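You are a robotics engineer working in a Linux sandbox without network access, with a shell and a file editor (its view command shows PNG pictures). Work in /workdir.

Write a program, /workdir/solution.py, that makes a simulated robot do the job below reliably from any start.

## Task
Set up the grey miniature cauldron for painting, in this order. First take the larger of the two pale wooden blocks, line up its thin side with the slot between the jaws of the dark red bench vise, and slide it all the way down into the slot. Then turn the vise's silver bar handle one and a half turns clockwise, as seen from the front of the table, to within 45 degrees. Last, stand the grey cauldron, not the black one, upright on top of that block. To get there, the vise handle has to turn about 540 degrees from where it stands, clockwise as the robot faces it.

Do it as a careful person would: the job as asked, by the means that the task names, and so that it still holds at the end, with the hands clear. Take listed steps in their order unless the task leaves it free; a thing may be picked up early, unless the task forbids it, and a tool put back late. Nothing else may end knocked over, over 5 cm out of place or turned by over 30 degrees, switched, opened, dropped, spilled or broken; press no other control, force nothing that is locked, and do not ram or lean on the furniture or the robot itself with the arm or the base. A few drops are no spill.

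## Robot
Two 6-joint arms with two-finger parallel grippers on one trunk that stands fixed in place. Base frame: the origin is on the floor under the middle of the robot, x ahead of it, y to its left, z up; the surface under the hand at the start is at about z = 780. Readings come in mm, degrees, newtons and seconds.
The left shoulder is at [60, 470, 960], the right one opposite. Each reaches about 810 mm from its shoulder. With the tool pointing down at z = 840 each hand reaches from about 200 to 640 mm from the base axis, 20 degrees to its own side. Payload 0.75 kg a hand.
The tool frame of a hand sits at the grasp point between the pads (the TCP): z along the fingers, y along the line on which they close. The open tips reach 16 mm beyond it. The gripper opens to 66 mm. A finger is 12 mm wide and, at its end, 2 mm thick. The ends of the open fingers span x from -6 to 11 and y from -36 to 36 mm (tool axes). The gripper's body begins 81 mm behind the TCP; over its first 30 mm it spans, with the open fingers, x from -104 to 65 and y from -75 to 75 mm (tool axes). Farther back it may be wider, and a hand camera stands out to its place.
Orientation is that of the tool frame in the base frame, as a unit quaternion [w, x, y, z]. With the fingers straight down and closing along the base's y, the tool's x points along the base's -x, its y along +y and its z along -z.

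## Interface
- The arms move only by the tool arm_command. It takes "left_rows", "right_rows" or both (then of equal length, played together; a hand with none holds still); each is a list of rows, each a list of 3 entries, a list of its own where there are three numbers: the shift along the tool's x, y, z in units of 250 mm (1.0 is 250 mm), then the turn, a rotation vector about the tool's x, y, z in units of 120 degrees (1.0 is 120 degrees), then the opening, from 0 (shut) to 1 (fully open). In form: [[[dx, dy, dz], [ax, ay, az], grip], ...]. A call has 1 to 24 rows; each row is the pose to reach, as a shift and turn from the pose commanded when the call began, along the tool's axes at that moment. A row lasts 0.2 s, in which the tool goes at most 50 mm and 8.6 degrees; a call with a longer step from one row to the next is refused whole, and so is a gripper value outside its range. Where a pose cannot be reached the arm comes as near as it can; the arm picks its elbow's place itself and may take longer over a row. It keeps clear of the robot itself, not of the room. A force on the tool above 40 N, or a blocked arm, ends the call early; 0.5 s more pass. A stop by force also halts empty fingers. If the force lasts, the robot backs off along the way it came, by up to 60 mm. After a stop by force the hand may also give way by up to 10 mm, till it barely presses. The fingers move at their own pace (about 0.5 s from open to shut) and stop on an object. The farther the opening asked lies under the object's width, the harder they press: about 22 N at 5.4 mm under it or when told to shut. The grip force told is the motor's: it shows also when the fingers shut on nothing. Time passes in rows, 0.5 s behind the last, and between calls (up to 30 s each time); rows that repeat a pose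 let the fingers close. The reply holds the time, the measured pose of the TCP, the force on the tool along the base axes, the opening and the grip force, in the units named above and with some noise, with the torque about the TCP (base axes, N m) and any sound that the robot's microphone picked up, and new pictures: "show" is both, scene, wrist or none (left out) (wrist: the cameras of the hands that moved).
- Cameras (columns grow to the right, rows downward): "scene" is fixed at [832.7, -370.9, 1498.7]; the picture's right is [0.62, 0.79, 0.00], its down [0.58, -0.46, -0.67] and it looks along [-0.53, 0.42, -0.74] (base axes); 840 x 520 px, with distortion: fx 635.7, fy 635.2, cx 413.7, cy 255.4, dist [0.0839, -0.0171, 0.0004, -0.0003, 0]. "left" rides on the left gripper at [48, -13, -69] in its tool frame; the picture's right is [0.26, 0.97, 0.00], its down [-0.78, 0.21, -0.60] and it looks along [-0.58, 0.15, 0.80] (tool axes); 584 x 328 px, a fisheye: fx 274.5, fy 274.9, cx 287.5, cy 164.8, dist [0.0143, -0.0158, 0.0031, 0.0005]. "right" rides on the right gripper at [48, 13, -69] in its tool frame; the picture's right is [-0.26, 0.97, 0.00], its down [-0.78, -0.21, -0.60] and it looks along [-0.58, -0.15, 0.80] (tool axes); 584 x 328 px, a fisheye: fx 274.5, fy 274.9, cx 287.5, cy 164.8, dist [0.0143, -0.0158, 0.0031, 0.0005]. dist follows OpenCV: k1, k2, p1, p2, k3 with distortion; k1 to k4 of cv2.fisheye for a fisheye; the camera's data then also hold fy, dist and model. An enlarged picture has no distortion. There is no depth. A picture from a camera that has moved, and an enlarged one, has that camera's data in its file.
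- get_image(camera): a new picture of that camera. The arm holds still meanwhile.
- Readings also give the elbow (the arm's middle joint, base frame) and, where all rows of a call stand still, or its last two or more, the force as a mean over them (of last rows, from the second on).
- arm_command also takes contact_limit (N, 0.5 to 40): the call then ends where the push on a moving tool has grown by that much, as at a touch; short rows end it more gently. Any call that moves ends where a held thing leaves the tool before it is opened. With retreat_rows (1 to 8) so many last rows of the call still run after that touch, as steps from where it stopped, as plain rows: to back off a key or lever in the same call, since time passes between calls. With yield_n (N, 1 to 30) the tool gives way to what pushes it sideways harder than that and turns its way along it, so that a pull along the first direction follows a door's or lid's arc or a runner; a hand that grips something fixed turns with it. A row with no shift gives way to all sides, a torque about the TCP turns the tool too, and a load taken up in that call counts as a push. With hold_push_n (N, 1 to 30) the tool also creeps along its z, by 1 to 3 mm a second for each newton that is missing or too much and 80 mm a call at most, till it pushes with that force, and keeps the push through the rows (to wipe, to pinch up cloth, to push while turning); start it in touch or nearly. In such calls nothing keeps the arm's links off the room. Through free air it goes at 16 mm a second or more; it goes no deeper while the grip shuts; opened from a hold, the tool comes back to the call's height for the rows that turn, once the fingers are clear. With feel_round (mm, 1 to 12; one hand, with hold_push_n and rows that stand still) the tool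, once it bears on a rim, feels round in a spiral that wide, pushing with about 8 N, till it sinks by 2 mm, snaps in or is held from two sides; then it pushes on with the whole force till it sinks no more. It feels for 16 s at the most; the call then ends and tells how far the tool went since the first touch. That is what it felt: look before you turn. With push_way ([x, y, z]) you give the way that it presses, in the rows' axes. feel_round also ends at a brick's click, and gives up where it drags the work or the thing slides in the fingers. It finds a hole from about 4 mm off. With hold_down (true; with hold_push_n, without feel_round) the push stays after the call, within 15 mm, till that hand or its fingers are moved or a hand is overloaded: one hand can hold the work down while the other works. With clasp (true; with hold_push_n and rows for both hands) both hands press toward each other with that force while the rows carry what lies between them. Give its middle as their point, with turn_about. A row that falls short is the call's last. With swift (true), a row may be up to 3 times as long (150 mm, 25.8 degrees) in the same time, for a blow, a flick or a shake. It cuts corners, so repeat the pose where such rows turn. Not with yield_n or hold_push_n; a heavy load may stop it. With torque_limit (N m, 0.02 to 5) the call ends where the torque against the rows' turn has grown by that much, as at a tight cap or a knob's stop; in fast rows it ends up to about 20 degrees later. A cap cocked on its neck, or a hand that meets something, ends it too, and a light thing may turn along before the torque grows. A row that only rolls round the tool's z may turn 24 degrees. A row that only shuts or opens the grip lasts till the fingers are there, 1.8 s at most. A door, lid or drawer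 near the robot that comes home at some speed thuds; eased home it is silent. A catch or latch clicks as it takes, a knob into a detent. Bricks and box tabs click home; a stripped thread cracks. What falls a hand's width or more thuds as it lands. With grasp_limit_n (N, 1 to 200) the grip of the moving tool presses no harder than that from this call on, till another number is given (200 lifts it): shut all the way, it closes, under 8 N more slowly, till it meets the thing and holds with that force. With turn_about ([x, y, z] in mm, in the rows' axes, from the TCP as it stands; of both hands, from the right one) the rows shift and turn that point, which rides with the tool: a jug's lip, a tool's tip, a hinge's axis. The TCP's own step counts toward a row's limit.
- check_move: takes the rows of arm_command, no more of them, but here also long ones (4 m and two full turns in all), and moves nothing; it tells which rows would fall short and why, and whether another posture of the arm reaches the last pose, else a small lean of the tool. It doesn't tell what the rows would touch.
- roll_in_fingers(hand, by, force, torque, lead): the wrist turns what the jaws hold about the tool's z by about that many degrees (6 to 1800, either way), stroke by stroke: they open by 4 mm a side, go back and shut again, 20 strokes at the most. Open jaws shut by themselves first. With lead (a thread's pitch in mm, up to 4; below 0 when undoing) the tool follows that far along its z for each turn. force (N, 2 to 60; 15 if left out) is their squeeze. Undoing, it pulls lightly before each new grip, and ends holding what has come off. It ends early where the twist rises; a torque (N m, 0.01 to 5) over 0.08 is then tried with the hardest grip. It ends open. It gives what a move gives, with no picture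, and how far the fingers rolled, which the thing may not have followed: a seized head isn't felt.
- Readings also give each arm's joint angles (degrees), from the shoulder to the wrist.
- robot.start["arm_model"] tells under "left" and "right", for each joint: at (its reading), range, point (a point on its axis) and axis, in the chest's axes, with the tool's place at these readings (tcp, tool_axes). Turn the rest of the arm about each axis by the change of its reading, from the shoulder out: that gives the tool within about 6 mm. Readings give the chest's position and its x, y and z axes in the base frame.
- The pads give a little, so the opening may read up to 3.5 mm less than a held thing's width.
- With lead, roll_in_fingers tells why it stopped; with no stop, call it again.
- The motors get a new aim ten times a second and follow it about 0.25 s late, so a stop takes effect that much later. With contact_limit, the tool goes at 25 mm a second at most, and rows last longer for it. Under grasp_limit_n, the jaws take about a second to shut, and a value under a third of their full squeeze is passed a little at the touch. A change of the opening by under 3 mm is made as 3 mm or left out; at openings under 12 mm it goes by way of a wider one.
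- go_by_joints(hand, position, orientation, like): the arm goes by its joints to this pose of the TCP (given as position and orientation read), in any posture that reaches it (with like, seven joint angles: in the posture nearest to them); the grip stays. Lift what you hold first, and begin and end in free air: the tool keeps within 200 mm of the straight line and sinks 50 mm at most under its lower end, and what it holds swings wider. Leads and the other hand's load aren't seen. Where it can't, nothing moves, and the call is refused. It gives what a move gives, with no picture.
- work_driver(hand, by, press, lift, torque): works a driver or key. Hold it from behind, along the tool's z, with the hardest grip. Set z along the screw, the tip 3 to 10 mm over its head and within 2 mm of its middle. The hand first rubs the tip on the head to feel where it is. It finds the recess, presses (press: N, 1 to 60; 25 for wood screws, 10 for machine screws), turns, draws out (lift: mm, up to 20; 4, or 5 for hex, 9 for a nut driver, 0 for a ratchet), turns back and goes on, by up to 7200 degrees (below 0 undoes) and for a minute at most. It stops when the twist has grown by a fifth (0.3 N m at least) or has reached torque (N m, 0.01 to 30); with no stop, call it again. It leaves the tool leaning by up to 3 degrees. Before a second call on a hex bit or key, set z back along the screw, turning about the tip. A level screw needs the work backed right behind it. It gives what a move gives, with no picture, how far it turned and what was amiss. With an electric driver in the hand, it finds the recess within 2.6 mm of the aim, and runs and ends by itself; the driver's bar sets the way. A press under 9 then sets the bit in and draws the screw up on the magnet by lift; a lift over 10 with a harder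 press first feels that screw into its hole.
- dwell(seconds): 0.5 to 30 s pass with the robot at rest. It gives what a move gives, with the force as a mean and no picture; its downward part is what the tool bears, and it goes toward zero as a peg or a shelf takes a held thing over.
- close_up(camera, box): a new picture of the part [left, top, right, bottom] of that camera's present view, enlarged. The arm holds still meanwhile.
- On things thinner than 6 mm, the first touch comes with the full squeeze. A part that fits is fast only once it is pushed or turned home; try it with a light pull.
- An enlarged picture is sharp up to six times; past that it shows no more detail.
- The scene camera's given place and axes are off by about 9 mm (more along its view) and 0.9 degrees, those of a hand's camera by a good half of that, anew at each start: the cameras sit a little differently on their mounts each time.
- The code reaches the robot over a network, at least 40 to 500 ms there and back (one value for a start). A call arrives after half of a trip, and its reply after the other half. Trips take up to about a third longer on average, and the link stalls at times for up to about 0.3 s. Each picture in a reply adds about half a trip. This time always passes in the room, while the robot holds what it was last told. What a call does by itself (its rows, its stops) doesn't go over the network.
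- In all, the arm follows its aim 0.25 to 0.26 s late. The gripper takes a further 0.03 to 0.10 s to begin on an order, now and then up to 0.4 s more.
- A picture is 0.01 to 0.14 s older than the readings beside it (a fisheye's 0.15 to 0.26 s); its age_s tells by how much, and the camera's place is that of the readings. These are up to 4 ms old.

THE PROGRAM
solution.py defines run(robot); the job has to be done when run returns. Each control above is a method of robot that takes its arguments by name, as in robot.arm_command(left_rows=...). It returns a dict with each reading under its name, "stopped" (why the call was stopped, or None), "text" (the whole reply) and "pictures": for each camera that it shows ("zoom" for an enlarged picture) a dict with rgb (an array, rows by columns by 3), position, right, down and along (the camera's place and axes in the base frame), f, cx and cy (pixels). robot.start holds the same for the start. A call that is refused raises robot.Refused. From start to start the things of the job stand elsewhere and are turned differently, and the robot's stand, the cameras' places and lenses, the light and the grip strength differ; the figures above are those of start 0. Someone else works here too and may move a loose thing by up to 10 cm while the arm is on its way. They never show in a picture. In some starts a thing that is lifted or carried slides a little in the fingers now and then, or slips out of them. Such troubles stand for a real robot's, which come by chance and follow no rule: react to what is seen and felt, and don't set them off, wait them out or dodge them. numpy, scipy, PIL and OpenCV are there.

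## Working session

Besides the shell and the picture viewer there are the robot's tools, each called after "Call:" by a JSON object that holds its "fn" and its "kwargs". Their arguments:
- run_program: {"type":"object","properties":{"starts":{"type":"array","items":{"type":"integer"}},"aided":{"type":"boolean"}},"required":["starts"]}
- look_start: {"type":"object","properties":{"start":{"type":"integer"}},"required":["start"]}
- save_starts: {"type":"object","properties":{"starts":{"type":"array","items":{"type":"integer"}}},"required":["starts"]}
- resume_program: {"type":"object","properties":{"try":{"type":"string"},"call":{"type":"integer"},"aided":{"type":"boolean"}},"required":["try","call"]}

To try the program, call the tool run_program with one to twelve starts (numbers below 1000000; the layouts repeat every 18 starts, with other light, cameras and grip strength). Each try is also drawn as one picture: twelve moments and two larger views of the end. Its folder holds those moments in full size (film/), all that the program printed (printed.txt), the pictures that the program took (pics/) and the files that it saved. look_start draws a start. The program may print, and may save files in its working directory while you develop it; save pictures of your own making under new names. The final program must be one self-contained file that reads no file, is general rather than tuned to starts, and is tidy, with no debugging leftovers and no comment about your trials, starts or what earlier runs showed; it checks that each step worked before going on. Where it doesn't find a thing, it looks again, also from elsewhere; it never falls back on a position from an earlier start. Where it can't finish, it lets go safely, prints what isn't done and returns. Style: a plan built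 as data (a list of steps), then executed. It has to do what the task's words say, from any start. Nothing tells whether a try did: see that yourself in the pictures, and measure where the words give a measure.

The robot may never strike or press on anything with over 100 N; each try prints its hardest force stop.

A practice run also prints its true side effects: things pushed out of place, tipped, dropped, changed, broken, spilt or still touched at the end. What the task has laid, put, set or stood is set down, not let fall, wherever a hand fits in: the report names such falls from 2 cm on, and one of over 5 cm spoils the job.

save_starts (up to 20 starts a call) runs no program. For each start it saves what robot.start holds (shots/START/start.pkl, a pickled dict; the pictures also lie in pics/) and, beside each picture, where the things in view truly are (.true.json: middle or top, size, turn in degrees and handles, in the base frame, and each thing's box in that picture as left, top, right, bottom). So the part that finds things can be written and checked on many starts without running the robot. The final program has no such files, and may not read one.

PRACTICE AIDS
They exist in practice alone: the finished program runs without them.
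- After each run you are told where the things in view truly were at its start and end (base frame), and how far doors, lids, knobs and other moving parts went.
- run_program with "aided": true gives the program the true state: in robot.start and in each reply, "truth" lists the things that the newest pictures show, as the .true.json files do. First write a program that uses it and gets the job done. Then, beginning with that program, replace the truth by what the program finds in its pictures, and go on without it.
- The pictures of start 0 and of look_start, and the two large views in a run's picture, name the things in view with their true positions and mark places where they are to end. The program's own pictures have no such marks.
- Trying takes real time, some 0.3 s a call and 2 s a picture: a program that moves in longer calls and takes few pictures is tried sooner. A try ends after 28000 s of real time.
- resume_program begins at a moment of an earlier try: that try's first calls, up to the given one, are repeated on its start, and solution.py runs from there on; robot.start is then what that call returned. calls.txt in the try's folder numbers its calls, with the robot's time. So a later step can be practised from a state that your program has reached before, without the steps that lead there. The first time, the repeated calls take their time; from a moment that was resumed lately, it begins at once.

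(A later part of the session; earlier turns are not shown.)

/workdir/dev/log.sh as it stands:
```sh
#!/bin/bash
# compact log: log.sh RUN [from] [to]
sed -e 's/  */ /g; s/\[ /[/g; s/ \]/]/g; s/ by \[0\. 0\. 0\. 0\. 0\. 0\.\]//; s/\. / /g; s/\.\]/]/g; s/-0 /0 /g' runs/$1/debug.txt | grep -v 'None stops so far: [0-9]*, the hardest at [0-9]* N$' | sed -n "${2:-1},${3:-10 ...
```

Call:
{"fn": "run_program", "kwargs": {"starts": [34,35,36,37,38,39,40,41,42,43], "aided": true}}

```text
start 34: the program ran to its end; ended at 247 s after 134 calls; force stops 0; side effects: none; picture: runs/021_start34/film.png
truly, at the start (base frame, mm): wooden block middle [410.0, -50.0, 800.0], turned -90.0 degrees; vise jaws top [631.0, -80.0, 810.0], turned -90.0 degrees; vise handle middle [531.0, -80.0, 824.0], turned to 0.0 degrees (shut -1440.0, open 3720.0); miniature cauldron middle [410.0, -170.0, 804.0], turned -90.0 degrees; grey cauldron bail middle [428.0, -170.0, 813.0], turned to -115.0 degrees (shut -115.0, open 115.0); wooden disc middle [538.0, 180.0, 785.0], turned -90.0 degrees; short dowel middle [600.0, 112.0, 784.0], turned 2.0 degrees; vise jaw middle [605.0, -80.0, 824.0], slid to 0.0 (shut 31.0, open -12.0); short dowel middle [606.0, 92.0, 784.0], turned -1.0 degrees; short dowel middle [612.0, 72.0, 784.0], turned -4.0 degrees; craft stick middle [555.0, -150.0, 781.0], turned -2.0 degrees; craft stick middle [559.0, -166.0, 781.0], turned -1.0 degrees; craft stick middle [555.0, -182.0, 781.0], turned 1.0 degrees; craft stick middle [559.0, -198.0, 781.0], turned 2.0 degrees; blank card tag middle [525.0, -265.0, 780.0], turned -87.0 degrees; rubber stamp middle [600.0, -250.0, 818.0], turned -85.0 degrees
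truly, at the end (base frame, mm): wooden block middle [632.0, -83.0, 830.0], turned -90.0 degrees; vise handle middle [536.0, -80.0, 824.0], turned to 541.8 degrees (shut -1440.0, open 3720.0); miniature cauldron middle [635.0, -80.0, 874.0], turned -150.0 degrees; blank card tag middle [525.0, -265.0, 780.0], turned -87.0 degrees; wooden disc middle [538.0, 180.0, 785.0], turned -90.0 degrees; rubber stamp middle [600.0, -250.0, 818.0], turned -85.0 degrees; craft stick middle [559.0, -198.0, 781.0], turned 2.0 degrees; craft stick middle [555.0, -182.0, 781.0], turned 1.0 degrees; ink pad middle [595.0, -410.0, 788.0], turned -90.0 degrees; craft stick middle [559.0, -166.0, 781.0], turned -1.0 degrees; craft stick middle [555.0, -150.0, 781.0], turned -2.0 degrees; right outlet switch middle [590.0, -535.0, 824.0], turned to 12.0 degrees (shut -12.0, open 12.0); grey cauldron bail middle [644.0, -95.0, 883.0], turned to -115.0 degrees (shut -115.0, open 115.0); short dowel middle [600.0, 112.0, 784.0], turned 2.0 degrees; vise jaw middle [610.0, -80.0, 824.0], slid to 4.5 (shut 31.0, open -12.0); short dowel middle [606.0, 92.0, 784.0], turned -1.0 degrees
truly, parts that move: vise handle turns from -1440 (shut) to 3720 (open) degrees: 0 at the start, 0 to 541.8 on the way, 541.8 at the end; grey cauldron bail turns from -115 (shut) to 115 (open) degrees: -115 at the start, -115 to -115 on the way, -115 at the end; vise jaw slides from 31 (shut) to -12 (open) mm: 0 at the start, 0 to 4.5 on the way, 4.5 at the end; turntable plate turns from 0 (shut) to 360 (open) degrees: -0 at the start, -0 to -0 on the way, -0 at the end; sanding disc turns from 0 (shut) to 360 (open) degrees: 0 at the start, 0 to 0 on the way, 0 at the end; right outlet switch turns from -12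 (shut) to 12 (open) degrees: 12 at the start, 12 to 12 on the way, 12 at the end
Done. The handle has turned 542 degrees.
END 246.6 calls 134 cpu 69.1

start 35: the program ran to its end; ended at 243 s after 136 calls; force stops 0; side effects: none; picture: runs/021_start35/film.png
truly, at the start (base frame, mm): wooden block middle [410.0, 150.0, 800.0], turned -90.0 degrees; vise jaws top [631.0, 120.0, 810.0], turned -90.0 degrees; vise handle middle [531.0, 120.0, 824.0], turned to 0.0 degrees (shut -1440.0, open 3720.0); miniature cauldron middle [410.0, 30.0, 804.0], turned -90.0 degrees; grey cauldron bail middle [428.0, 30.0, 813.0], turned to -115.0 degrees (shut -115.0, open 115.0); blank card tag middle [525.0, -65.0, 780.0], turned -87.0 degrees; craft stick middle [559.0, 2.0, 781.0], turned 2.0 degrees; craft stick middle [555.0, 18.0, 781.0], turned 1.0 degrees; craft stick middle [559.0, 34.0, 781.0], turned -1.0 degrees; craft stick middle [555.0, 50.0, 781.0], turned -2.0 degrees; rubber stamp middle [600.0, -50.0, 818.0], turned -85.0 degrees; vise jaw middle [605.0, 120.0, 824.0], slid to 0.0 (shut 31.0, open -12.0); ink pad middle [595.0, -210.0, 788.0], turned -90.0 degrees; wooden disc middle [538.0, 380.0, 785.0], turned -90.0 degrees; short dowel middle [600.0, 312.0, 784.0], turned 2.0 degrees; short dowel middle [606.0, 292.0, 784.0], turned -1.0 degrees
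truly, at the end (base frame, mm): wooden block middle [632.0, 119.0, 830.0], turned -90.0 degrees; vise jaws top [631.0, 120.0, 810.0], turned -90.0 degrees; vise handle middle [536.0, 120.0, 824.0], turned to 525.6 degrees (shut -1440.0, open 3720.0); miniature cauldron middle [636.0, 122.0, 874.0], turned -28.0 degrees; wooden disc middle [538.0, 380.0, 785.0], turned -90.0 degrees; right outlet switch middle [590.0, -335.0, 824.0], turned to 12.0 degrees (shut -12.0, open 12.0); ink pad middle [595.0, -210.0, 788.0], turned -90.0 degrees; short dowel middle [600.0, 312.0, 784.0], turned 2.0 degrees; short dowel middle [606.0, 292.0, 784.0], turned -1.0 degrees; short dowel middle [612.0, 272.0, 784.0], turned -4.0 degrees; grey cauldron bail middle [645.0, 138.0, 883.0], turned to -115.0 degrees (shut -115.0, open 115.0); vise jaw middle [609.0, 120.0, 824.0], slid to 4.4 (shut 31.0, open -12.0); blank card tag middle [525.0, -65.0, 780.0], turned -87.0 degrees; craft stick middle [555.0, 50.0, 781.0], turned -2.0 degrees; rubber stamp middle [600.0, -50.0, 818.0], turned -85.0 degrees; craft stick middle [559.0, 34.0, 781.0], turned -1.0 degrees
truly, parts that move: vise handle turns from -1440 (shut) to 3720 (open) degrees: 0 at the start, 0 to 529.7 on the way, 525.6 at the end; grey cauldron bail turns from -115 (shut) to 115 (open) degrees: -115 at the start, -115 to -115 on the way, -115 at the end; vise jaw slides from 31 (shut) to -12 (open) mm: 0 at the start, 0 to 4.4 on the way, 4.4 at the end; right outlet switch turns from -12 (shut) to 12 (open) degrees: 12 at the start, 12 to 12 on the way, 12 at the end; sanding disc turns from 0 (shut) to 360 (open) degrees: 0 at the start, 0 to 0 on the way, 0 at the end; turntable plate turns from 0 (shut) to 360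 (open) degrees: -0 at the start, -0 to -0 on the way, -0 at the end; sander switch turns from -12 (shut) to 12 (open) degrees: -12 at the start, -12 to -12 on the way, -12 at the end
Done. The handle has turned 525 degrees.
END 243.2 calls 136 cpu 69.6

start 36: the program ran to its end; ended at 314 s after 172 calls; force stops 0; side effects: none; picture: runs/021_start36/film.png
truly, at the start (base frame, mm): wooden block middle [410.0, -50.0, 800.0], turned -90.0 degrees; vise jaws top [631.0, -80.0, 810.0], turned -90.0 degrees; vise handle middle [531.0, -80.0, 824.0], turned to 0.0 degrees (shut -1440.0, open 3720.0); miniature cauldron middle [410.0, -170.0, 804.0], turned -90.0 degrees; wooden disc middle [538.0, 180.0, 785.0], turned -90.0 degrees; grey cauldron bail middle [428.0, -170.0, 813.0], turned to -115.0 degrees (shut -115.0, open 115.0); short dowel middle [600.0, 112.0, 784.0], turned 2.0 degrees; short dowel middle [606.0, 92.0, 784.0], turned -1.0 degrees; short dowel middle [612.0, 72.0, 784.0], turned -4.0 degrees; vise jaw middle [605.0, -80.0, 824.0], slid to 0.0 (shut 31.0, open -12.0); craft stick middle [555.0, -150.0, 781.0], turned -2.0 degrees; blank card tag middle [525.0, -265.0, 780.0], turned -87.0 degrees; craft stick middle [559.0, -166.0, 781.0], turned -1.0 degrees; craft stick middle [555.0, -182.0, 781.0], turned 1.0 degrees; craft stick middle [559.0, -198.0, 781.0], turned 2.0 degrees; rubber stamp middle [600.0, -250.0, 818.0], turned -85.0 degrees
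truly, at the end (base frame, mm): wooden block middle [632.0, -81.0, 830.0], turned -90.0 degrees; vise jaws top [631.0, -80.0, 810.0], turned -90.0 degrees; vise handle middle [536.0, -80.0, 824.0], turned to 547.4 degrees (shut -1440.0, open 3720.0); miniature cauldron middle [636.0, -80.0, 874.0], turned -150.0 degrees; blank card tag middle [525.0, -265.0, 780.0], turned -87.0 degrees; wooden disc middle [538.0, 180.0, 785.0], turned -90.0 degrees; rubber stamp middle [600.0, -250.0, 818.0], turned -85.0 degrees; craft stick middle [559.0, -198.0, 781.0], turned 2.0 degrees; ink pad middle [595.0, -410.0, 788.0], turned -90.0 degrees; craft stick middle [555.0, -182.0, 781.0], turned 1.0 degrees; craft stick middle [559.0, -166.0, 781.0], turned -1.0 degrees; craft stick middle [555.0, -150.0, 781.0], turned -2.0 degrees; short dowel middle [600.0, 112.0, 784.0], turned 2.0 degrees; grey cauldron bail middle [644.0, -96.0, 883.0], turned to -115.0 degrees (shut -115.0, open 115.0); wooden cube middle [615.0, 515.0, 795.0], turned -105.0 degrees; vise jaw middle [610.0, -80.0, 824.0], slid to 4.6 (shut 31.0, open -12.0)
truly, parts that move: vise handle turns from -1440 (shut) to 3720 (open) degrees: 0 at the start, 0 to 547.4 on the way, 547.4 at the end; grey cauldron bail turns from -115 (shut) to 115 (open) degrees: -115 at the start, -115 to -115 on the way, -115 at the end; vise jaw slides from 31 (shut) to -12 (open) mm: 0 at the start, 0 to 4.6 on the way, 4.6 at the end; turntable plate turns from 0 (shut) to 360 (open) degrees: -0 at the start, -0 to -0 on the way, -0 at the end; sanding disc turns from 0 (shut) to 360 (open) degrees: 0 at the start, 0 to 0 on the way, 0 at the end; right outlet switch turns from -12 (shut) to 12 (open) degrees: 12 at the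 start, 12 to 12 on the way, 12 at the end
Setback in "slide the block down into the slot": the block is not to be seen in the fingers.
Done. The handle has turned 547 degrees.
END 313.6 calls 172 cpu 90.3

start 37: the program ran to its end; ended at 271 s after 137 calls; force stops 0; side effects: none; picture: runs/021_start37/film.png
truly, at the start (base frame, mm): wooden block middle [410.0, 150.0, 800.0], turned -90.0 degrees; vise jaws top [631.0, 120.0, 810.0], turned -90.0 degrees; vise handle middle [531.0, 120.0, 824.0], turned to 0.0 degrees (shut -1440.0, open 3720.0); miniature cauldron middle [410.0, 30.0, 804.0], turned -90.0 degrees; grey cauldron bail middle [428.0, 30.0, 813.0], turned to -115.0 degrees (shut -115.0, open 115.0); blank card tag middle [525.0, -65.0, 780.0], turned -87.0 degrees; craft stick middle [559.0, 2.0, 781.0], turned 2.0 degrees; craft stick middle [555.0, 18.0, 781.0], turned 1.0 degrees; rubber stamp middle [600.0, -50.0, 818.0], turned -85.0 degrees; vise jaw middle [605.0, 120.0, 824.0], slid to 0.0 (shut 31.0, open -12.0); craft stick middle [559.0, 34.0, 781.0], turned -1.0 degrees; craft stick middle [555.0, 50.0, 781.0], turned -2.0 degrees; wooden disc middle [538.0, 380.0, 785.0], turned -90.0 degrees; ink pad middle [595.0, -210.0, 788.0], turned -90.0 degrees; short dowel middle [606.0, 292.0, 784.0], turned -1.0 degrees; short dowel middle [600.0, 312.0, 784.0], turned 2.0 degrees
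truly, at the end (base frame, mm): wooden block middle [632.0, 119.0, 830.0], turned -90.0 degrees; vise jaws top [631.0, 120.0, 810.0], turned -90.0 degrees; vise handle middle [536.0, 120.0, 824.0], turned to 525.1 degrees (shut -1440.0, open 3720.0); miniature cauldron middle [637.0, 120.0, 874.0], turned -29.0 degrees; wooden disc middle [538.0, 380.0, 785.0], turned -90.0 degrees; right outlet switch middle [590.0, -335.0, 824.0], turned to 12.0 degrees (shut -12.0, open 12.0); ink pad middle [595.0, -210.0, 788.0], turned -90.0 degrees; short dowel middle [600.0, 312.0, 784.0], turned 2.0 degrees; short dowel middle [606.0, 292.0, 784.0], turned -1.0 degrees; short dowel middle [612.0, 272.0, 784.0], turned -4.0 degrees; grey cauldron bail middle [645.0, 135.0, 883.0], turned to -115.0 degrees (shut -115.0, open 115.0); vise jaw middle [609.0, 120.0, 824.0], slid to 4.4 (shut 31.0, open -12.0); blank card tag middle [525.0, -65.0, 780.0], turned -87.0 degrees; craft stick middle [555.0, 50.0, 781.0], turned -2.0 degrees; craft stick middle [559.0, 34.0, 781.0], turned -1.0 degrees; rubber stamp middle [600.0, -50.0, 818.0], turned -85.0 degrees
truly, parts that move: vise handle turns from -1440 (shut) to 3720 (open) degrees: 0 at the start, 0 to 529.6 on the way, 525.1 at the end; grey cauldron bail turns from -115 (shut) to 115 (open) degrees: -115 at the start, -115 to -115 on the way, -115 at the end; vise jaw slides from 31 (shut) to -12 (open) mm: 0 at the start, 0 to 4.4 on the way, 4.4 at the end; right outlet switch turns from -12 (shut) to 12 (open) degrees: 12 at the start, 12 to 12 on the way, 12 at the end; sanding disc turns from 0 (shut) to 360 (open) degrees: 0 at the start, 0 to 0 on the way, 0 at the end; turntable plate turns from 0 (shut) to 360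 (open) degrees: -0 at the start, -0 to -0 on the way, -0 at the end; sander switch turns from -12 (shut) to 12 (open) degrees: -12 at the start, -12 to -12 on the way, -12 at the end
Done. The handle has turned 525 degrees.
END 271.1 calls 137 cpu 70.7

start 38: the program ran to its end; ended at 242 s after 136 calls; force stops 0; side effects: none; picture: runs/021_start38/film.png
truly, at the start (base frame, mm): wooden block middle [410.0, 150.0, 800.0], turned -90.0 degrees; vise jaws top [631.0, 120.0, 810.0], turned -90.0 degrees; vise handle middle [531.0, 120.0, 824.0], turned to 0.0 degrees (shut -1440.0, open 3720.0); miniature cauldron middle [410.0, 30.0, 804.0], turned -90.0 degrees; grey cauldron bail middle [428.0, 30.0, 813.0], turned to -115.0 degrees (shut -115.0, open 115.0); wooden disc middle [538.0, 380.0, 785.0], turned -90.0 degrees; vise jaw middle [605.0, 120.0, 824.0], slid to 0.0 (shut 31.0, open -12.0); short dowel middle [600.0, 312.0, 784.0], turned 2.0 degrees; short dowel middle [606.0, 292.0, 784.0], turned -1.0 degrees; short dowel middle [612.0, 272.0, 784.0], turned -4.0 degrees; blank card tag middle [525.0, -65.0, 780.0], turned -87.0 degrees; craft stick middle [555.0, 50.0, 781.0], turned -2.0 degrees; craft stick middle [559.0, 34.0, 781.0], turned -1.0 degrees; craft stick middle [555.0, 18.0, 781.0], turned 1.0 degrees; craft stick middle [559.0, 2.0, 781.0], turned 2.0 degrees; rubber stamp middle [600.0, -50.0, 818.0], turned -85.0 degrees
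truly, at the end (base frame, mm): wooden block middle [632.0, 118.0, 830.0], turned -90.0 degrees; vise jaws top [631.0, 120.0, 810.0], turned -90.0 degrees; vise handle middle [536.0, 120.0, 824.0], turned to 534.6 degrees (shut -1440.0, open 3720.0); miniature cauldron middle [638.0, 114.0, 874.0], turned -30.0 degrees; wooden disc middle [538.0, 380.0, 785.0], turned -90.0 degrees; right outlet switch middle [590.0, -335.0, 824.0], turned to 12.0 degrees (shut -12.0, open 12.0); ink pad middle [595.0, -210.0, 788.0], turned -90.0 degrees; short dowel middle [600.0, 312.0, 784.0], turned 2.0 degrees; short dowel middle [606.0, 292.0, 784.0], turned -1.0 degrees; short dowel middle [612.0, 272.0, 784.0], turned -4.0 degrees; grey cauldron bail middle [646.0, 129.0, 883.0], turned to -115.0 degrees (shut -115.0, open 115.0); vise jaw middle [609.0, 120.0, 824.0], slid to 4.5 (shut 31.0, open -12.0); blank card tag middle [525.0, -65.0, 780.0], turned -87.0 degrees; craft stick middle [555.0, 50.0, 781.0], turned -2.0 degrees; rubber stamp middle [600.0, -50.0, 818.0], turned -85.0 degrees; craft stick middle [559.0, 34.0, 781.0], turned -1.0 degrees
truly, parts that move: vise handle turns from -1440 (shut) to 3720 (open) degrees: 0 at the start, 0 to 538.9 on the way, 534.6 at the end; grey cauldron bail turns from -115 (shut) to 115 (open) degrees: -115 at the start, -115 to -115 on the way, -115 at the end; vise jaw slides from 31 (shut) to -12 (open) mm: 0 at the start, 0 to 4.5 on the way, 4.5 at the end; right outlet switch turns from -12 (shut) to 12 (open) degrees: 12 at the start, 12 to 12 on the way, 12 at the end; sanding disc turns from 0 (shut) to 360 (open) degrees: 0 at the start, 0 to 0 on the way, 0 at the end; turntable plate turns from 0 (shut) to 360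 (open) degrees: -0 at the start, -0 to -0 on the way, -0 at the end; sander switch turns from -12 (shut) to 12 (open) degrees: -12 at the start, -12 to -12 on the way, -12 at the end
Done. The handle has turned 535 degrees.
END 242.2 calls 136 cpu 70.0

start 39: the program ran to its end; ended at 265 s after 136 calls; force stops 0; side effects: none; picture: runs/021_start39/film.png
truly, at the start (base frame, mm): wooden block middle [410.0, -50.0, 800.0], turned -90.0 degrees; vise jaws top [631.0, -80.0, 810.0], turned -90.0 degrees; vise handle middle [531.0, -80.0, 824.0], turned to 0.0 degrees (shut -1440.0, open 3720.0); miniature cauldron middle [410.0, -170.0, 804.0], turned -90.0 degrees; wooden disc middle [538.0, 180.0, 785.0], turned -90.0 degrees; grey cauldron bail middle [428.0, -170.0, 813.0], turned to -115.0 degrees (shut -115.0, open 115.0); short dowel middle [600.0, 112.0, 784.0], turned 2.0 degrees; short dowel middle [606.0, 92.0, 784.0], turned -1.0 degrees; short dowel middle [612.0, 72.0, 784.0], turned -4.0 degrees; vise jaw middle [605.0, -80.0, 824.0], slid to 0.0 (shut 31.0, open -12.0); craft stick middle [555.0, -150.0, 781.0], turned -2.0 degrees; craft stick middle [559.0, -166.0, 781.0], turned -1.0 degrees; craft stick middle [555.0, -182.0, 781.0], turned 1.0 degrees; blank card tag middle [525.0, -265.0, 780.0], turned -87.0 degrees; craft stick middle [559.0, -198.0, 781.0], turned 2.0 degrees; rubber stamp middle [600.0, -250.0, 818.0], turned -85.0 degrees
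truly, at the end (base frame, mm): wooden block middle [632.0, -81.0, 830.0], turned -90.0 degrees; vise jaws top [631.0, -80.0, 810.0], turned -90.0 degrees; vise handle middle [536.0, -80.0, 824.0], turned to 554.8 degrees (shut -1440.0, open 3720.0); miniature cauldron middle [635.0, -82.0, 874.0], turned -144.0 degrees; blank card tag middle [525.0, -265.0, 780.0], turned -87.0 degrees; wooden disc middle [538.0, 180.0, 785.0], turned -90.0 degrees; craft stick middle [559.0, -198.0, 781.0], turned 2.0 degrees; rubber stamp middle [600.0, -250.0, 818.0], turned -85.0 degrees; craft stick middle [555.0, -182.0, 781.0], turned 1.0 degrees; ink pad middle [595.0, -410.0, 788.0], turned -90.0 degrees; craft stick middle [559.0, -166.0, 781.0], turned -1.0 degrees; craft stick middle [555.0, -150.0, 781.0], turned -2.0 degrees; right outlet switch middle [590.0, -535.0, 824.0], turned to 12.0 degrees (shut -12.0, open 12.0); short dowel middle [600.0, 112.0, 784.0], turned 2.0 degrees; grey cauldron bail middle [645.0, -97.0, 883.0], turned to -115.0 degrees (shut -115.0, open 115.0); wooden cube middle [615.0, 515.0, 795.0], turned -105.0 degrees
truly, parts that move: vise handle turns from -1440 (shut) to 3720 (open) degrees: 0 at the start, 0 to 554.9 on the way, 554.8 at the end; grey cauldron bail turns from -115 (shut) to 115 (open) degrees: -115 at the start, -115 to -115 on the way, -115 at the end; vise jaw slides from 31 (shut) to -12 (open) mm: 0 at the start, 0 to 4.6 on the way, 4.6 at the end; turntable plate turns from 0 (shut) to 360 (open) degrees: -0 at the start, -0 to -0 on the way, -0 at the end; sanding disc turns from 0 (shut) to 360 (open) degrees: 0 at the start, 0 to 0 on the way, 0 at the end; right outlet switch turns from -12 (shut) to 12 (open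) degrees: 12 at the start, 12 to 12 on the way, 12 at the end
Done. The handle has turned 555 degrees.
END 265.1 calls 136 cpu 76.0

start 40: the program ran to its end; ended at 313 s after 147 calls; force stops 0; side effects: none; picture: runs/021_start40/film.png
truly, at the start (base frame, mm): wooden block middle [410.0, -50.0, 800.0], turned -90.0 degrees; vise jaws top [631.0, -80.0, 810.0], turned -90.0 degrees; vise handle middle [531.0, -80.0, 824.0], turned to 0.0 degrees (shut -1440.0, open 3720.0); miniature cauldron middle [410.0, -170.0, 804.0], turned -90.0 degrees; grey cauldron bail middle [428.0, -170.0, 813.0], turned to -115.0 degrees (shut -115.0, open 115.0); wooden disc middle [538.0, 180.0, 785.0], turned -90.0 degrees; blank card tag middle [525.0, -265.0, 780.0], turned -87.0 degrees; craft stick middle [555.0, -182.0, 781.0], turned 1.0 degrees; craft stick middle [559.0, -198.0, 781.0], turned 2.0 degrees; short dowel middle [600.0, 112.0, 784.0], turned 2.0 degrees; craft stick middle [559.0, -166.0, 781.0], turned -1.0 degrees; craft stick middle [555.0, -150.0, 781.0], turned -2.0 degrees; short dowel middle [606.0, 92.0, 784.0], turned -1.0 degrees; rubber stamp middle [600.0, -250.0, 818.0], turned -85.0 degrees; short dowel middle [612.0, 72.0, 784.0], turned -4.0 degrees; vise jaw middle [605.0, -80.0, 824.0], slid to 0.0 (shut 31.0, open -12.0)
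truly, at the end (base frame, mm): wooden block middle [632.0, -81.0, 830.0], turned -90.0 degrees; vise jaws top [631.0, -80.0, 810.0], turned -90.0 degrees; vise handle middle [536.0, -80.0, 824.0], turned to 545.1 degrees (shut -1440.0, open 3720.0); miniature cauldron middle [636.0, -82.0, 874.0], turned -142.0 degrees; blank card tag middle [525.0, -265.0, 780.0], turned -87.0 degrees; wooden disc middle [538.0, 180.0, 785.0], turned -90.0 degrees; rubber stamp middle [600.0, -250.0, 818.0], turned -85.0 degrees; craft stick middle [559.0, -198.0, 781.0], turned 2.0 degrees; ink pad middle [595.0, -410.0, 788.0], turned -90.0 degrees; craft stick middle [555.0, -182.0, 781.0], turned 1.0 degrees; craft stick middle [559.0, -166.0, 781.0], turned -1.0 degrees; craft stick middle [555.0, -150.0, 781.0], turned -2.0 degrees; right outlet switch middle [590.0, -535.0, 824.0], turned to 12.0 degrees (shut -12.0, open 12.0); grey cauldron bail middle [647.0, -96.0, 883.0], turned to -115.0 degrees (shut -115.0, open 115.0); short dowel middle [600.0, 112.0, 784.0], turned 2.0 degrees; vise jaw middle [610.0, -80.0, 824.0], slid to 4.5 (shut 31.0, open -12.0)
truly, parts that move: vise handle turns from -1440 (shut) to 3720 (open) degrees: 0 at the start, 0 to 545.1 on the way, 545.1 at the end; grey cauldron bail turns from -115 (shut) to 115 (open) degrees: -115 at the start, -115 to -115 on the way, -115 at the end; vise jaw slides from 31 (shut) to -12 (open) mm: 0 at the start, 0 to 4.5 on the way, 4.5 at the end; turntable plate turns from 0 (shut) to 360 (open) degrees: -0 at the start, -0 to -0 on the way, -0 at the end; sanding disc turns from 0 (shut) to 360 (open) degrees: 0 at the start, 0 to 0 on the way, 0 at the end; right outlet switch turns from -12 (shut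) to 12 (open) degrees: 12 at the start, 12 to 12 on the way, 12 at the end
Done. The handle has turned 545 degrees.
END 312.7 calls 147 cpu 74.0

start 41: the program ran to its end; ended at 253 s after 142 calls; force stops 0; side effects: none; picture: runs/021_start41/film.png
truly, at the start (base frame, mm): wooden block middle [410.0, 150.0, 800.0], turned -90.0 degrees; vise jaws top [631.0, 120.0, 810.0], turned -90.0 degrees; vise handle middle [531.0, 120.0, 824.0], turned to 0.0 degrees (shut -1440.0, open 3720.0); miniature cauldron middle [410.0, 30.0, 804.0], turned -90.0 degrees; grey cauldron bail middle [428.0, 30.0, 813.0], turned to -115.0 degrees (shut -115.0, open 115.0); blank card tag middle [525.0, -65.0, 780.0], turned -87.0 degrees; craft stick middle [559.0, 2.0, 781.0], turned 2.0 degrees; rubber stamp middle [600.0, -50.0, 818.0], turned -85.0 degrees; craft stick middle [555.0, 18.0, 781.0], turned 1.0 degrees; craft stick middle [559.0, 34.0, 781.0], turned -1.0 degrees; craft stick middle [555.0, 50.0, 781.0], turned -2.0 degrees; ink pad middle [595.0, -210.0, 788.0], turned -90.0 degrees; vise jaw middle [605.0, 120.0, 824.0], slid to 0.0 (shut 31.0, open -12.0); wooden disc middle [538.0, 380.0, 785.0], turned -90.0 degrees; right outlet switch middle [590.0, -335.0, 824.0], turned to 12.0 degrees (shut -12.0, open 12.0); short dowel middle [600.0, 312.0, 784.0], turned 2.0 degrees
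truly, at the end (base frame, mm): wooden block middle [632.0, 121.0, 830.0], turned -89.0 degrees; vise jaws top [631.0, 120.0, 810.0], turned -90.0 degrees; vise handle middle [536.0, 120.0, 824.0], turned to 538.1 degrees (shut -1440.0, open 3720.0); miniature cauldron middle [636.0, 125.0, 874.0], turned -28.0 degrees; wooden disc middle [538.0, 380.0, 785.0], turned -90.0 degrees; right outlet switch middle [590.0, -335.0, 824.0], turned to 12.0 degrees (shut -12.0, open 12.0); ink pad middle [595.0, -210.0, 788.0], turned -90.0 degrees; short dowel middle [600.0, 312.0, 784.0], turned 2.0 degrees; short dowel middle [606.0, 292.0, 784.0], turned -1.0 degrees; short dowel middle [612.0, 272.0, 784.0], turned -4.0 degrees; grey cauldron bail middle [644.0, 141.0, 883.0], turned to -115.0 degrees (shut -115.0, open 115.0); vise jaw middle [610.0, 120.0, 824.0], slid to 4.5 (shut 31.0, open -12.0); blank card tag middle [525.0, -65.0, 780.0], turned -87.0 degrees; craft stick middle [555.0, 50.0, 781.0], turned -2.0 degrees; craft stick middle [559.0, 34.0, 781.0], turned -1.0 degrees; rubber stamp middle [600.0, -50.0, 818.0], turned -85.0 degrees
truly, parts that move: vise handle turns from -1440 (shut) to 3720 (open) degrees: 0 at the start, 0 to 540.2 on the way, 538.1 at the end; grey cauldron bail turns from -115 (shut) to 115 (open) degrees: -115 at the start, -115 to -115 on the way, -115 at the end; vise jaw slides from 31 (shut) to -12 (open) mm: 0 at the start, 0 to 4.5 on the way, 4.5 at the end; right outlet switch turns from -12 (shut) to 12 (open) degrees: 12 at the start, 12 to 12 on the way, 12 at the end; sanding disc turns from 0 (shut) to 360 (open) degrees: 0 at the start, 0 to 0 on the way, 0 at the end; turntable plate turns from 0 (shut) to 360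 (open) degrees: -0 at the start, -0 to -0 on the way, -0 at the end; sander switch turns from -12 (shut) to 12 (open) degrees: -12 at the start, -12 to -12 on the way, -12 at the end
Done. The handle has turned 538 degrees.
END 253.4 calls 142 cpu 69.6

start 42: the program ran to its end; ended at 294 s after 150 calls; force stops 0; side effects: none; picture: runs/021_start42/film.png
truly, at the start (base frame, mm): wooden block middle [410.0, 150.0, 800.0], turned -90.0 degrees; vise jaws top [631.0, 120.0, 810.0], turned -90.0 degrees; vise handle middle [531.0, 120.0, 824.0], turned to 0.0 degrees (shut -1440.0, open 3720.0); miniature cauldron middle [410.0, 30.0, 804.0], turned -90.0 degrees; grey cauldron bail middle [428.0, 30.0, 813.0], turned to -115.0 degrees (shut -115.0, open 115.0); blank card tag middle [525.0, -65.0, 780.0], turned -87.0 degrees; wooden disc middle [538.0, 380.0, 785.0], turned -90.0 degrees; craft stick middle [559.0, 2.0, 781.0], turned 2.0 degrees; craft stick middle [555.0, 18.0, 781.0], turned 1.0 degrees; craft stick middle [559.0, 34.0, 781.0], turned -1.0 degrees; rubber stamp middle [600.0, -50.0, 818.0], turned -85.0 degrees; craft stick middle [555.0, 50.0, 781.0], turned -2.0 degrees; vise jaw middle [605.0, 120.0, 824.0], slid to 0.0 (shut 31.0, open -12.0); short dowel middle [600.0, 312.0, 784.0], turned 2.0 degrees; short dowel middle [606.0, 292.0, 784.0], turned -1.0 degrees; ink pad middle [595.0, -210.0, 788.0], turned -90.0 degrees
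truly, at the end (base frame, mm): wooden block middle [632.0, 118.0, 830.0], turned -90.0 degrees; vise jaws top [631.0, 120.0, 810.0], turned -90.0 degrees; vise handle middle [536.0, 120.0, 824.0], turned to 532.3 degrees (shut -1440.0, open 3720.0); miniature cauldron middle [637.0, 114.0, 874.0], turned -29.0 degrees; right outlet switch middle [590.0, -335.0, 824.0], turned to 12.0 degrees (shut -12.0, open 12.0); wooden disc middle [538.0, 380.0, 785.0], turned -90.0 degrees; ink pad middle [595.0, -210.0, 788.0], turned -90.0 degrees; short dowel middle [600.0, 312.0, 784.0], turned 2.0 degrees; short dowel middle [606.0, 292.0, 784.0], turned -1.0 degrees; short dowel middle [612.0, 272.0, 784.0], turned -4.0 degrees; grey cauldron bail middle [646.0, 130.0, 883.0], turned to -115.0 degrees (shut -115.0, open 115.0); vise jaw middle [609.0, 120.0, 824.0], slid to 4.4 (shut 31.0, open -12.0); blank card tag middle [525.0, -65.0, 780.0], turned -87.0 degrees; craft stick middle [555.0, 50.0, 781.0], turned -2.0 degrees; rubber stamp middle [600.0, -50.0, 818.0], turned -85.0 degrees; craft stick middle [559.0, 34.0, 781.0], turned -1.0 degrees
truly, parts that move: vise handle turns from -1440 (shut) to 3720 (open) degrees: 0 at the start, 0 to 538.4 on the way, 532.3 at the end; grey cauldron bail turns from -115 (shut) to 115 (open) degrees: -115 at the start, -115 to -115 on the way, -115 at the end; vise jaw slides from 31 (shut) to -12 (open) mm: 0 at the start, 0 to 4.5 on the way, 4.4 at the end; right outlet switch turns from -12 (shut) to 12 (open) degrees: 12 at the start, 12 to 12 on the way, 12 at the end; sanding disc turns from 0 (shut) to 360 (open) degrees: 0 at the start, 0 to 0 on the way, 0 at the end; turntable plate turns from 0 (shut) to 360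 (open) degrees: -0 at the start, -0 to -0 on the way, -0 at the end; sander switch turns from -12 (shut) to 12 (open) degrees: -12 at the start, -12 to -12 on the way, -12 at the end
Done. The handle has turned 532 degrees.
END 293.4 calls 150 cpu 72.6

start 43: the program ran to its end; ended at 478 s after 129 calls; force stops 0; side effects: none; picture: runs/021_start43/film.png
truly, at the start (base frame, mm): wooden block middle [410.0, -50.0, 800.0], turned -90.0 degrees; vise jaws top [631.0, -80.0, 810.0], turned -90.0 degrees; vise handle middle [531.0, -80.0, 824.0], turned to 0.0 degrees (shut -1440.0, open 3720.0); miniature cauldron middle [410.0, -170.0, 804.0], turned -90.0 degrees; grey cauldron bail middle [428.0, -170.0, 813.0], turned to -115.0 degrees (shut -115.0, open 115.0); blank card tag middle [525.0, -265.0, 780.0], turned -87.0 degrees; rubber stamp middle [600.0, -250.0, 818.0], turned -85.0 degrees; ink pad middle [595.0, -410.0, 788.0], turned -90.0 degrees; craft stick middle [559.0, -198.0, 781.0], turned 2.0 degrees; craft stick middle [555.0, -182.0, 781.0], turned 1.0 degrees; craft stick middle [559.0, -166.0, 781.0], turned -1.0 degrees; craft stick middle [555.0, -150.0, 781.0], turned -2.0 degrees; right outlet switch middle [590.0, -535.0, 824.0], turned to 12.0 degrees (shut -12.0, open 12.0); sanding disc middle [736.0, -280.0, 860.0], turned to 0.0 degrees (shut 0.0, open 360.0); vise jaw middle [605.0, -80.0, 824.0], slid to 0.0 (shut 31.0, open -12.0); sander switch middle [785.0, -346.0, 834.0], turned to -12.0 degrees (shut -12.0, open 12.0)
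truly, at the end (base frame, mm): wooden block middle [410.0, -50.0, 800.0], turned -90.0 degrees; vise jaws top [631.0, -80.0, 810.0], turned -90.0 degrees; vise handle middle [531.0, -80.0, 824.0], turned to 0.0 degrees (shut -1440.0, open 3720.0); miniature cauldron middle [344.0, -104.0, 804.0], turned -107.0 degrees; grey cauldron bail middle [360.0, -109.0, 813.0], turned to -115.0 degrees (shut -115.0, open 115.0); blank card tag middle [525.0, -265.0, 780.0], turned -87.0 degrees; wooden disc middle [538.0, 180.0, 785.0], turned -90.0 degrees; rubber stamp middle [600.0, -250.0, 818.0], turned -85.0 degrees; craft stick middle [559.0, -198.0, 781.0], turned 2.0 degrees; craft stick middle [555.0, -182.0, 781.0], turned 1.0 degrees; ink pad middle [595.0, -410.0, 788.0], turned -90.0 degrees; craft stick middle [559.0, -166.0, 781.0], turned -1.0 degrees; craft stick middle [555.0, -150.0, 781.0], turned -2.0 degrees; right outlet switch middle [590.0, -535.0, 824.0], turned to 12.0 degrees (shut -12.0, open 12.0); vise jaw middle [605.0, -80.0, 824.0], slid to 0.0 (shut 31.0, open -12.0); short dowel middle [600.0, 112.0, 784.0], turned 2.0 degrees
truly, parts that move: vise handle turns from -1440 (shut) to 3720 (open) degrees: 0 at the start, 0 to 0 on the way, 0 at the end; grey cauldron bail turns from -115 (shut) to 115 (open) degrees: -115 at the start, -115 to -115 on the way, -115 at the end; right outlet switch turns from -12 (shut) to 12 (open) degrees: 12 at the start, 12 to 12 on the way, 12 at the end; sanding disc turns from 0 (shut) to 360 (open) degrees: 0 at the start, 0 to 0 on the way, 0 at the end; vise jaw slides from 31 (shut) to -12 (open) mm: 0 at the start, 0 to 0 on the way, 0 at the end; sander switch turns from -12 (shut) to 12 (open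) degrees: -12 at the start, -12 to -12 on the way, -12 at the end; turntable plate turns from 0 (shut) to 360 (open) degrees: -0 at the start, -0 to -0 on the way, -0 at the end
Setback in "slide the block down into the slot": the block is no longer where it was.
Setback in "slide the block down into the slot": the block is no longer where it was.
Setback in "slide the block down into the slot": the block is no longer where it was.
Setback in "slide the block down into the slot": the fingers have not got a good hold of the block.
Setback in "slide the block down into the slot": the block is no longer where it was.
Setback in "slide the block down into the slot": the block is no longer where it was.
Setback in "slide the block down into the slot": the block is no longer where it was.
Setback in "slide the block down into the slot": the block is no longer where it was.
Not done: slide the block down into the slot; turn the handle one and a half turns clockwise; stand the grey cauldron on the block; take the hands clear.
END 477.6 calls 129 cpu 272.3
```

```bash
cd /workdir && grep -h '##' runs/021_*/debug.txt | cut -c1-120; echo; dev/log.sh 021_start43 | awk '/== take block/{f=1} f' | grep -v 'trial' | cut -c1-150 | head -32; echo ......; dev/log.sh 021_start43 | awk '/Setback/{f++} f==1' | grep ' block' | sed -e 's/ by \[[^]]*\]//; s/ true .*tilt [0-9]*//' | head -20;  echo; dev/log.sh 021_start36 | awk '/== take block/{f=1} f' | grep -v trial | cut -c1-170 | head -48 | tail -36
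```

```text
   ## TRUE cauldron moved [ 410. -170.  804.] -> [ 346. -197.  804.] yaw 8.0 tilt 0 call 103
   ## TRUE cauldron moved [410.  30. 804.] -> [437. -29. 804.] yaw 17.0 tilt 0 call 63
   ## TRUE cauldron moved [410.  30. 804.] -> [358.  83. 804.] yaw -13.0 tilt 0 call 63
   ## TRUE cauldron moved [ 410. -170.  804.] -> [ 344. -104.  804.] yaw -17.0 tilt 0 call 57

== take block call 23
 move r 16 to [536.2 -200.1 860.2] off [1 -3 -1.3] q [17 40 77 43 61 -93] F [-16.1, -4.4, 1.5] gap 66.0 
 move r 1 to [536.2 -200.1 860.2] off [1 -1.6 -1.6] q [17 40 77 43 61 -93] F [-16.7, -6.1, 2.2] gap 66.0 
 pic 13 right call 26 t 73.2
 vise 0.54 by [2 1 0.9 0 -0.4 0.1] at [635.1 -80 781.4] 0.2
 block 0.25 at [-95.3 -90 20.4] [-4.4 6.3 89.4] true [-221 30 20] yaw 0.0 tilt 0
>> Setback in "slide the block down into the slot": the block is no longer where it was.
== let_go call 26
 grip r 66.0 -> 66.0 0.0 F [-12.4, -4.1, 1.8]
 move r 5 to [538.2 -228.9 894.4] off [-1.1 -0.2 -1.9] q [14 36 78 42 66 -93] F [18.3, 4.4, -4.8] gap 66.0 
== end let_go None 
 move r 32 to [465.9 -85.2 860.8] off [1.1 0.2 1] q [55 35 87 -52 45 91] F [2.1, 3.1, 5.2] gap 66.0 
 pic 14 right call 32 t 87.2
 vise 0.48 by [-0.3 -3 -1.2 -0.2 0.1 -0.4] at [635.1 -80.2 781] 0.2
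 spin handle [0 0 0] None
 handle 0.67 by [-0.2 0.1 0.1 -0.2 0 -0] at [-123.1 0 44] [-0.2 0 0] true 0.0
== find block call 32
 move r 6 to [456.1 -147.7 956.6] off [-2.1 -0.8 -4.6] q [42 28 71 -6 76 44] F [-11.7, -10.0, -5.6] gap 66.0 
 pic 15 right call 34 t 90.8
 vise 0.62 by [0.5 -0.7 0.5 0 0 -0.1] at [635 -80.3 781] 0.2
== inspect block call 34
 move r 2 to [468.1 -150.1 921.5] off [-1.5 -1.7 1.5] q [41 30 73 -7 71 44] F [-4.1, -3.8, 1.3] gap 66.0 
 pic 16 right call 36 t 109.8
 vise 0.66 by [-0.3 -0.2 -0.6 -0.1 0.1 0] at [634.9 -80.3 781.2] 0.2
 pic 17 right call 37 t 109.8
== end inspect True 
== end find True 
== is_placed block call 37
== end is_placed False [-107.6 -84.3 -27.6 -2.2 5.3 88]
== take block call 37
 move r 16 to [524 -195.7 861.9] off [0.3 2.3 0.5] q [17 38 81 47 59 -94] F [-16.6, -4.2, 2.0] gap 66.0 
 pic 18 right call 39 t 120.6
......
>> Setback in "slide the block down into the slot": the block is no longer where it was.
== find block call 32
 block 0.37 at [-76.4 -87.8 20] [0 0 89.7] trial
 block 0.49 at [-107.5 -85 21.8] [-2.3 5.1 87.9] trial
== inspect block call 34
 block 0.50 at [-107.6 -84.3 22.4] [-2.2 5.3 88] trial
 block 0.38 at [-106.8 -74.3 20] [-0.6 0.6 88] trial
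 block 0.52 at [-107 -74.6 21.6] [1.2 3.8 88.1] trial
 block 0.45 at [-117.7 -81.8 19.1] [-0.5 65.7 -2.7] trial
== is_placed block call 37
== take block call 37
 block 0.21 at [-107.8 -84.4 22.5] [-2.2 5.3 88]

 pic 15 right call 31 t 59.8
 block 0.70 by [1.2 0.6 1.2 0.2 0.2 -0.2] at [-219.3 31.6 38.7] [0.2 0 -0.1] true [-220 31 39] yaw 0.0 tilt 0
 vise 0.66 by [-0.1 -0.1 -0.1 0 0 -0] at [633.3 -74.3 782.1] 0.5
== end take None 
== lay block call 31
 move r 12 to [629.8 -85.2 902.9] off [-1.8 -1.6 -4.3] q [43 54 48 -47 50 59] F [-18.3, -17.6, 0.4] gap 38.9 
 move l 14 to [556.8 75.1 916.9] off [-3.5 1.6 -15.8] q [32 40 68 30 42 -49] F [-19.2, 10.7, 0.2] gap 65.9 
 pic 16 right call 34 t 68.8
 block 0.65 by [0 -0.1 0 0 0.2 0.1] at [-1.8 -2.5 97.1] [-0.6 0.6 0.1] true [-3 -4 97] yaw 0.0 tilt 1
 vise 0.75 by [0.6 1.5 0.5 0.2 -0.1 0.1] at [633.7 -73.7 782.4] 0.6
 pic 17 left call 35 t 68.8
 vise 0.49 by [1.1 -6.2 2.4 -1 0.6 -0] at [635.6 -76.4 781.8] 0.3
 block 0.54 by [-0.7 -0.6 0.3 0.3 -0.1 0.5] at [-2.7 -3.9 96.9] [-0.6 0.7 0.5] true [-3 -4 97] yaw 0.0 tilt 1
== lower block call 35
 move r 3 to [630.7 -83.7 890.2] off [0.1 0.3 -0.8] q [43 56 47 -48 49 61] F [-17.4, -17.9, 2.1] gap 38.9 
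 pic 18 right call 37 t 72.1
 block 0.53 by [0.1 0.1 -0.1 0 0.1 -0] at [-0.3 0 87.4] [0.1 0.2 -0.2] true [-1 0 88] yaw 0.0 tilt 0
 vise 0.76 by [-0.1 0 -0.1 0 0 0] at [636 -76 782.4] 0.3
 pic 19 left call 38 t 72.1
 vise 0.46 by [0.1 0.1 0 -0.1 0 -0] at [636 -76 782.3] 0.3
 block 0.44 by [-0.3 -0.3 0.3 0.1 0 0.3] at [-0.6 -0.1 87.7] [0.2 0.2 0.2] true [-1 0 88] yaw 0.0 tilt 0
 move r 4 to [630.9 -83.6 875.1] off [-1.1 -0.6 -4.1] q [44 57 48 -49 48 63] F [-17.6, -19.1, 2.6] gap 38.9 
 pic 20 right call 40 t 74.7
 block 0.59 by [0.3 0.1 -5.5 0.4 -0.9 -0.1] at [-1.4 -1.3 63.5] [-0.1 -0.4 -0] true [-2 -1 63] yaw 0.0 tilt 0
 vise 0.50 by [0.2 -0.2 0.5 0 0 -0.1] at [636.4 -75.8 782.6] 0.3
 pic 21 left call 41 t 74.7
 vise 0.42 by [0 0 -0.1 0 0 -0] at [636.5 -75.8 782.5] 0.3
 block 0.46 by [-0.5 -0.1 0.2 0 0.1 0.2] at [-2.1 -1.1 63.1] [-0.1 -0.3 0.2] true [-2 -1 64] yaw 0.0 tilt 0
 move r 3 to [631.6 -83.7 862.1] off [0.1 0.7 2.3] q [43 58 46 -49 48 64] F [-19.8, -19.4, 1.4] gap 38.9 
 pic 22 right call 43 t 77.5
 block 0.40 by [0.3 0 -0.4 0.1 -0.1 0] at [0.2 0.1 56.3] [0.8 -0.2 -0.3] true [0 0 57] yaw -1.0 tilt 1
 vise 0.49 by [-0.1 0 0.1 0 0 -0.1] at [636.6 -75.7 782.5] 0.3
 pic 23 left call 44 t 77.5
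 vise 0.42 by [0 0 -0.1 0 0 0] at [636.6 -75.7 782.5] 0.3
 block 0.36 by [-0.5 -0.1 0.3 0 0.2 0] at [-0.2 0.1 56.4] [0.8 -0.1 -0.2] true [0 0 57] yaw -1.0 tilt 1
 ease 5 [-0.3 0.1 6.4] -> [0 0.3 4.5] in 1 F [-15.2, -14.1, 4.0]
```

```bash
cd /workdir && dev/log.sh 021_start43 | awk '/== find block/{f++} f==1' | grep -E ' block| pic|move' | sed -e 's/ by \[[^]]*\]//; s/ true .*tilt [0-9]*//' | head -16;  echo; dev/log.sh 021_start36 | awk '/ease 5/{f=1} f' | grep -v trial | cut -c1-170 | head -22; cat dev/show.py; python3 dev/show.py 021_start43 "10 12" 
```

```text
== find block call 18
 move r 4 to [332.4 -79.5 956.4] off [1 -0.5 -3.2] q [59 23 80 -9 74 62] F [-8.2, -15.7, -3.5] gap 66.0 
 pic 10 right call 20 t 43.0
 block 0.34 at [-94.7 -86.5 20] [0 0 92.2] trial
 block 0.42 at [-94.4 -87.4 19.6] [-0.9 3 89] trial
 block 0.36 at [-97.9 -148.4 20.2] [2 1.4 134.9] trial
== inspect block call 20
 move r 7 to [480.7 -153.4 918.5] off [1.1 0.6 1.4] q [39 33 69 -6 72 42] F [-16.6, -11.6, -4.2] gap 66.0 
 pic 11 right call 22 t 61.2
 pic 12 right call 23 t 61.2
 block 0.50 at [-95 -89.9 20.3] [-4.4 6.4 89.4] trial
 block 0.40 at [-76.3 -75.8 20] [-0.5 0.5 88] trial
 block 0.37 at [-74.2 -76.1 18.4] [-0.7 1.5 88.2] trial
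 block 0.34 at [-115.5 -90.7 26.3] [-20.1 16.7 89.9] trial
 block 0.46 at [-116.6 -82.2 19.2] [-0.3 65.9 -2.5] trial
== is_placed block call 23

 ease 5 [-0.3 0.1 6.4] -> [0 0.3 4.5] in 1 F [-15.2, -14.1, 4.0]
 pic 24 right call 46 t 79.7
 block 0.44 by [0.4 0 0.1 0.1 -0.4 -0] at [-0.3 0.1 53.7] [0.8 -0.2 -0.2] true [0 0 54] yaw -1.0 tilt 1
 vise 0.47 by [-0.3 0.1 0.1 0 0 -0.1] at [636.6 -75.6 782.6] 0.3
 pic 25 left call 47 t 79.7
 vise 0.43 by [0.1 0.1 -0.1 0 0 0] at [636.6 -75.6 782.6] 0.3
 block 0.39 by [-0.2 -0.1 0.3 -0.1 0.2 -0.1] at [-0.4 -0.1 53.9] [0.8 0 -0.3] true [0 0 54] yaw -1.0 tilt 1
 ease 1 [-0.5 -0.1 3.9] -> [1.5 0.3 0.8] in 2 F [-6.0, -4.1, 4.5]
 pic 26 right call 50 t 83.2
 block 0.24 at [0.8 -0.2 50] [1 -0.3 -0.4] true [1 0 50] yaw -1.0 tilt 1
 block 0.27 at [0.8 -0.2 50] [1 -0.3 -0.4] true [1 0 50] yaw -1.0 tilt 1
>> Setback in "slide the block down into the slot": the block is not to be seen in the fingers.
== let_go call 50
== set_down block call 51
 move r 13 to [414.4 -52.2 850.3] off [0.9 1.6 2.4] q [65 38 89 -67 52 104] F [0.5, 1.4, 4.5] gap 38.6 
 move r 7 to [414.5 -52 828.5] off [1.3 1.6 7] q [65 40 89 -69 52 107] F [-7.0, -14.6, 9.6] gap 38.6 
== release block call 53
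 grip r 52.6 -> 52.7 0.1 F [-3.3, -5.7, 4.7]
 move r 5 to [376.1 -50.5 861.1] off [-0.2 0.8 2.1] q [70 35 93 -65 56 106] F [6.2, 13.8, -8.2] gap 52.7 
== end release None 
== end set_down None 
== end let_go None 
import sys, glob, cv2, numpy as np
sys.path.insert(0,'dev'); from mont import mont
run=sys.argv[1]; fs=sorted(glob.glob(f'runs/{run}/v*.jpg'))
if len(sys.argv)>2:
    want=eval('['+sys.argv[2]+']'); fs=[f for f in fs if int(f[-7:-4]) in want]
ims=[cv2.imread(f)[...,::-1] for f in fs]
ims=[cv2.copyMakeBorder(cv2.resize(i,(int(i.shape[1]*400/i.shape[0]),400),interpolation=cv2.INTER_AREA),0,0,0,184,0) if i.shape[0]>500 and i.shape[1]<600 and len(ims)>6 else i for i in ims]
mont(ims,3 if len(ims)>4 else 2,sys.argv[3] if len(sys.argv)>3 else 'pics/a.png',None,584 if len(ims)>4 else 876)Traceback (most recent call last):
  File "/workdir/dev/show.py", line 5, in <module>
    want=eval('['+sys.argv[2]+']'); fs=[f for f in fs if int(f[-7:-4]) in want]
  File "<string>", line 1
    [10 12]
     ^^^^^
SyntaxError: invalid syntax. Perhaps you forgot a comma?
```

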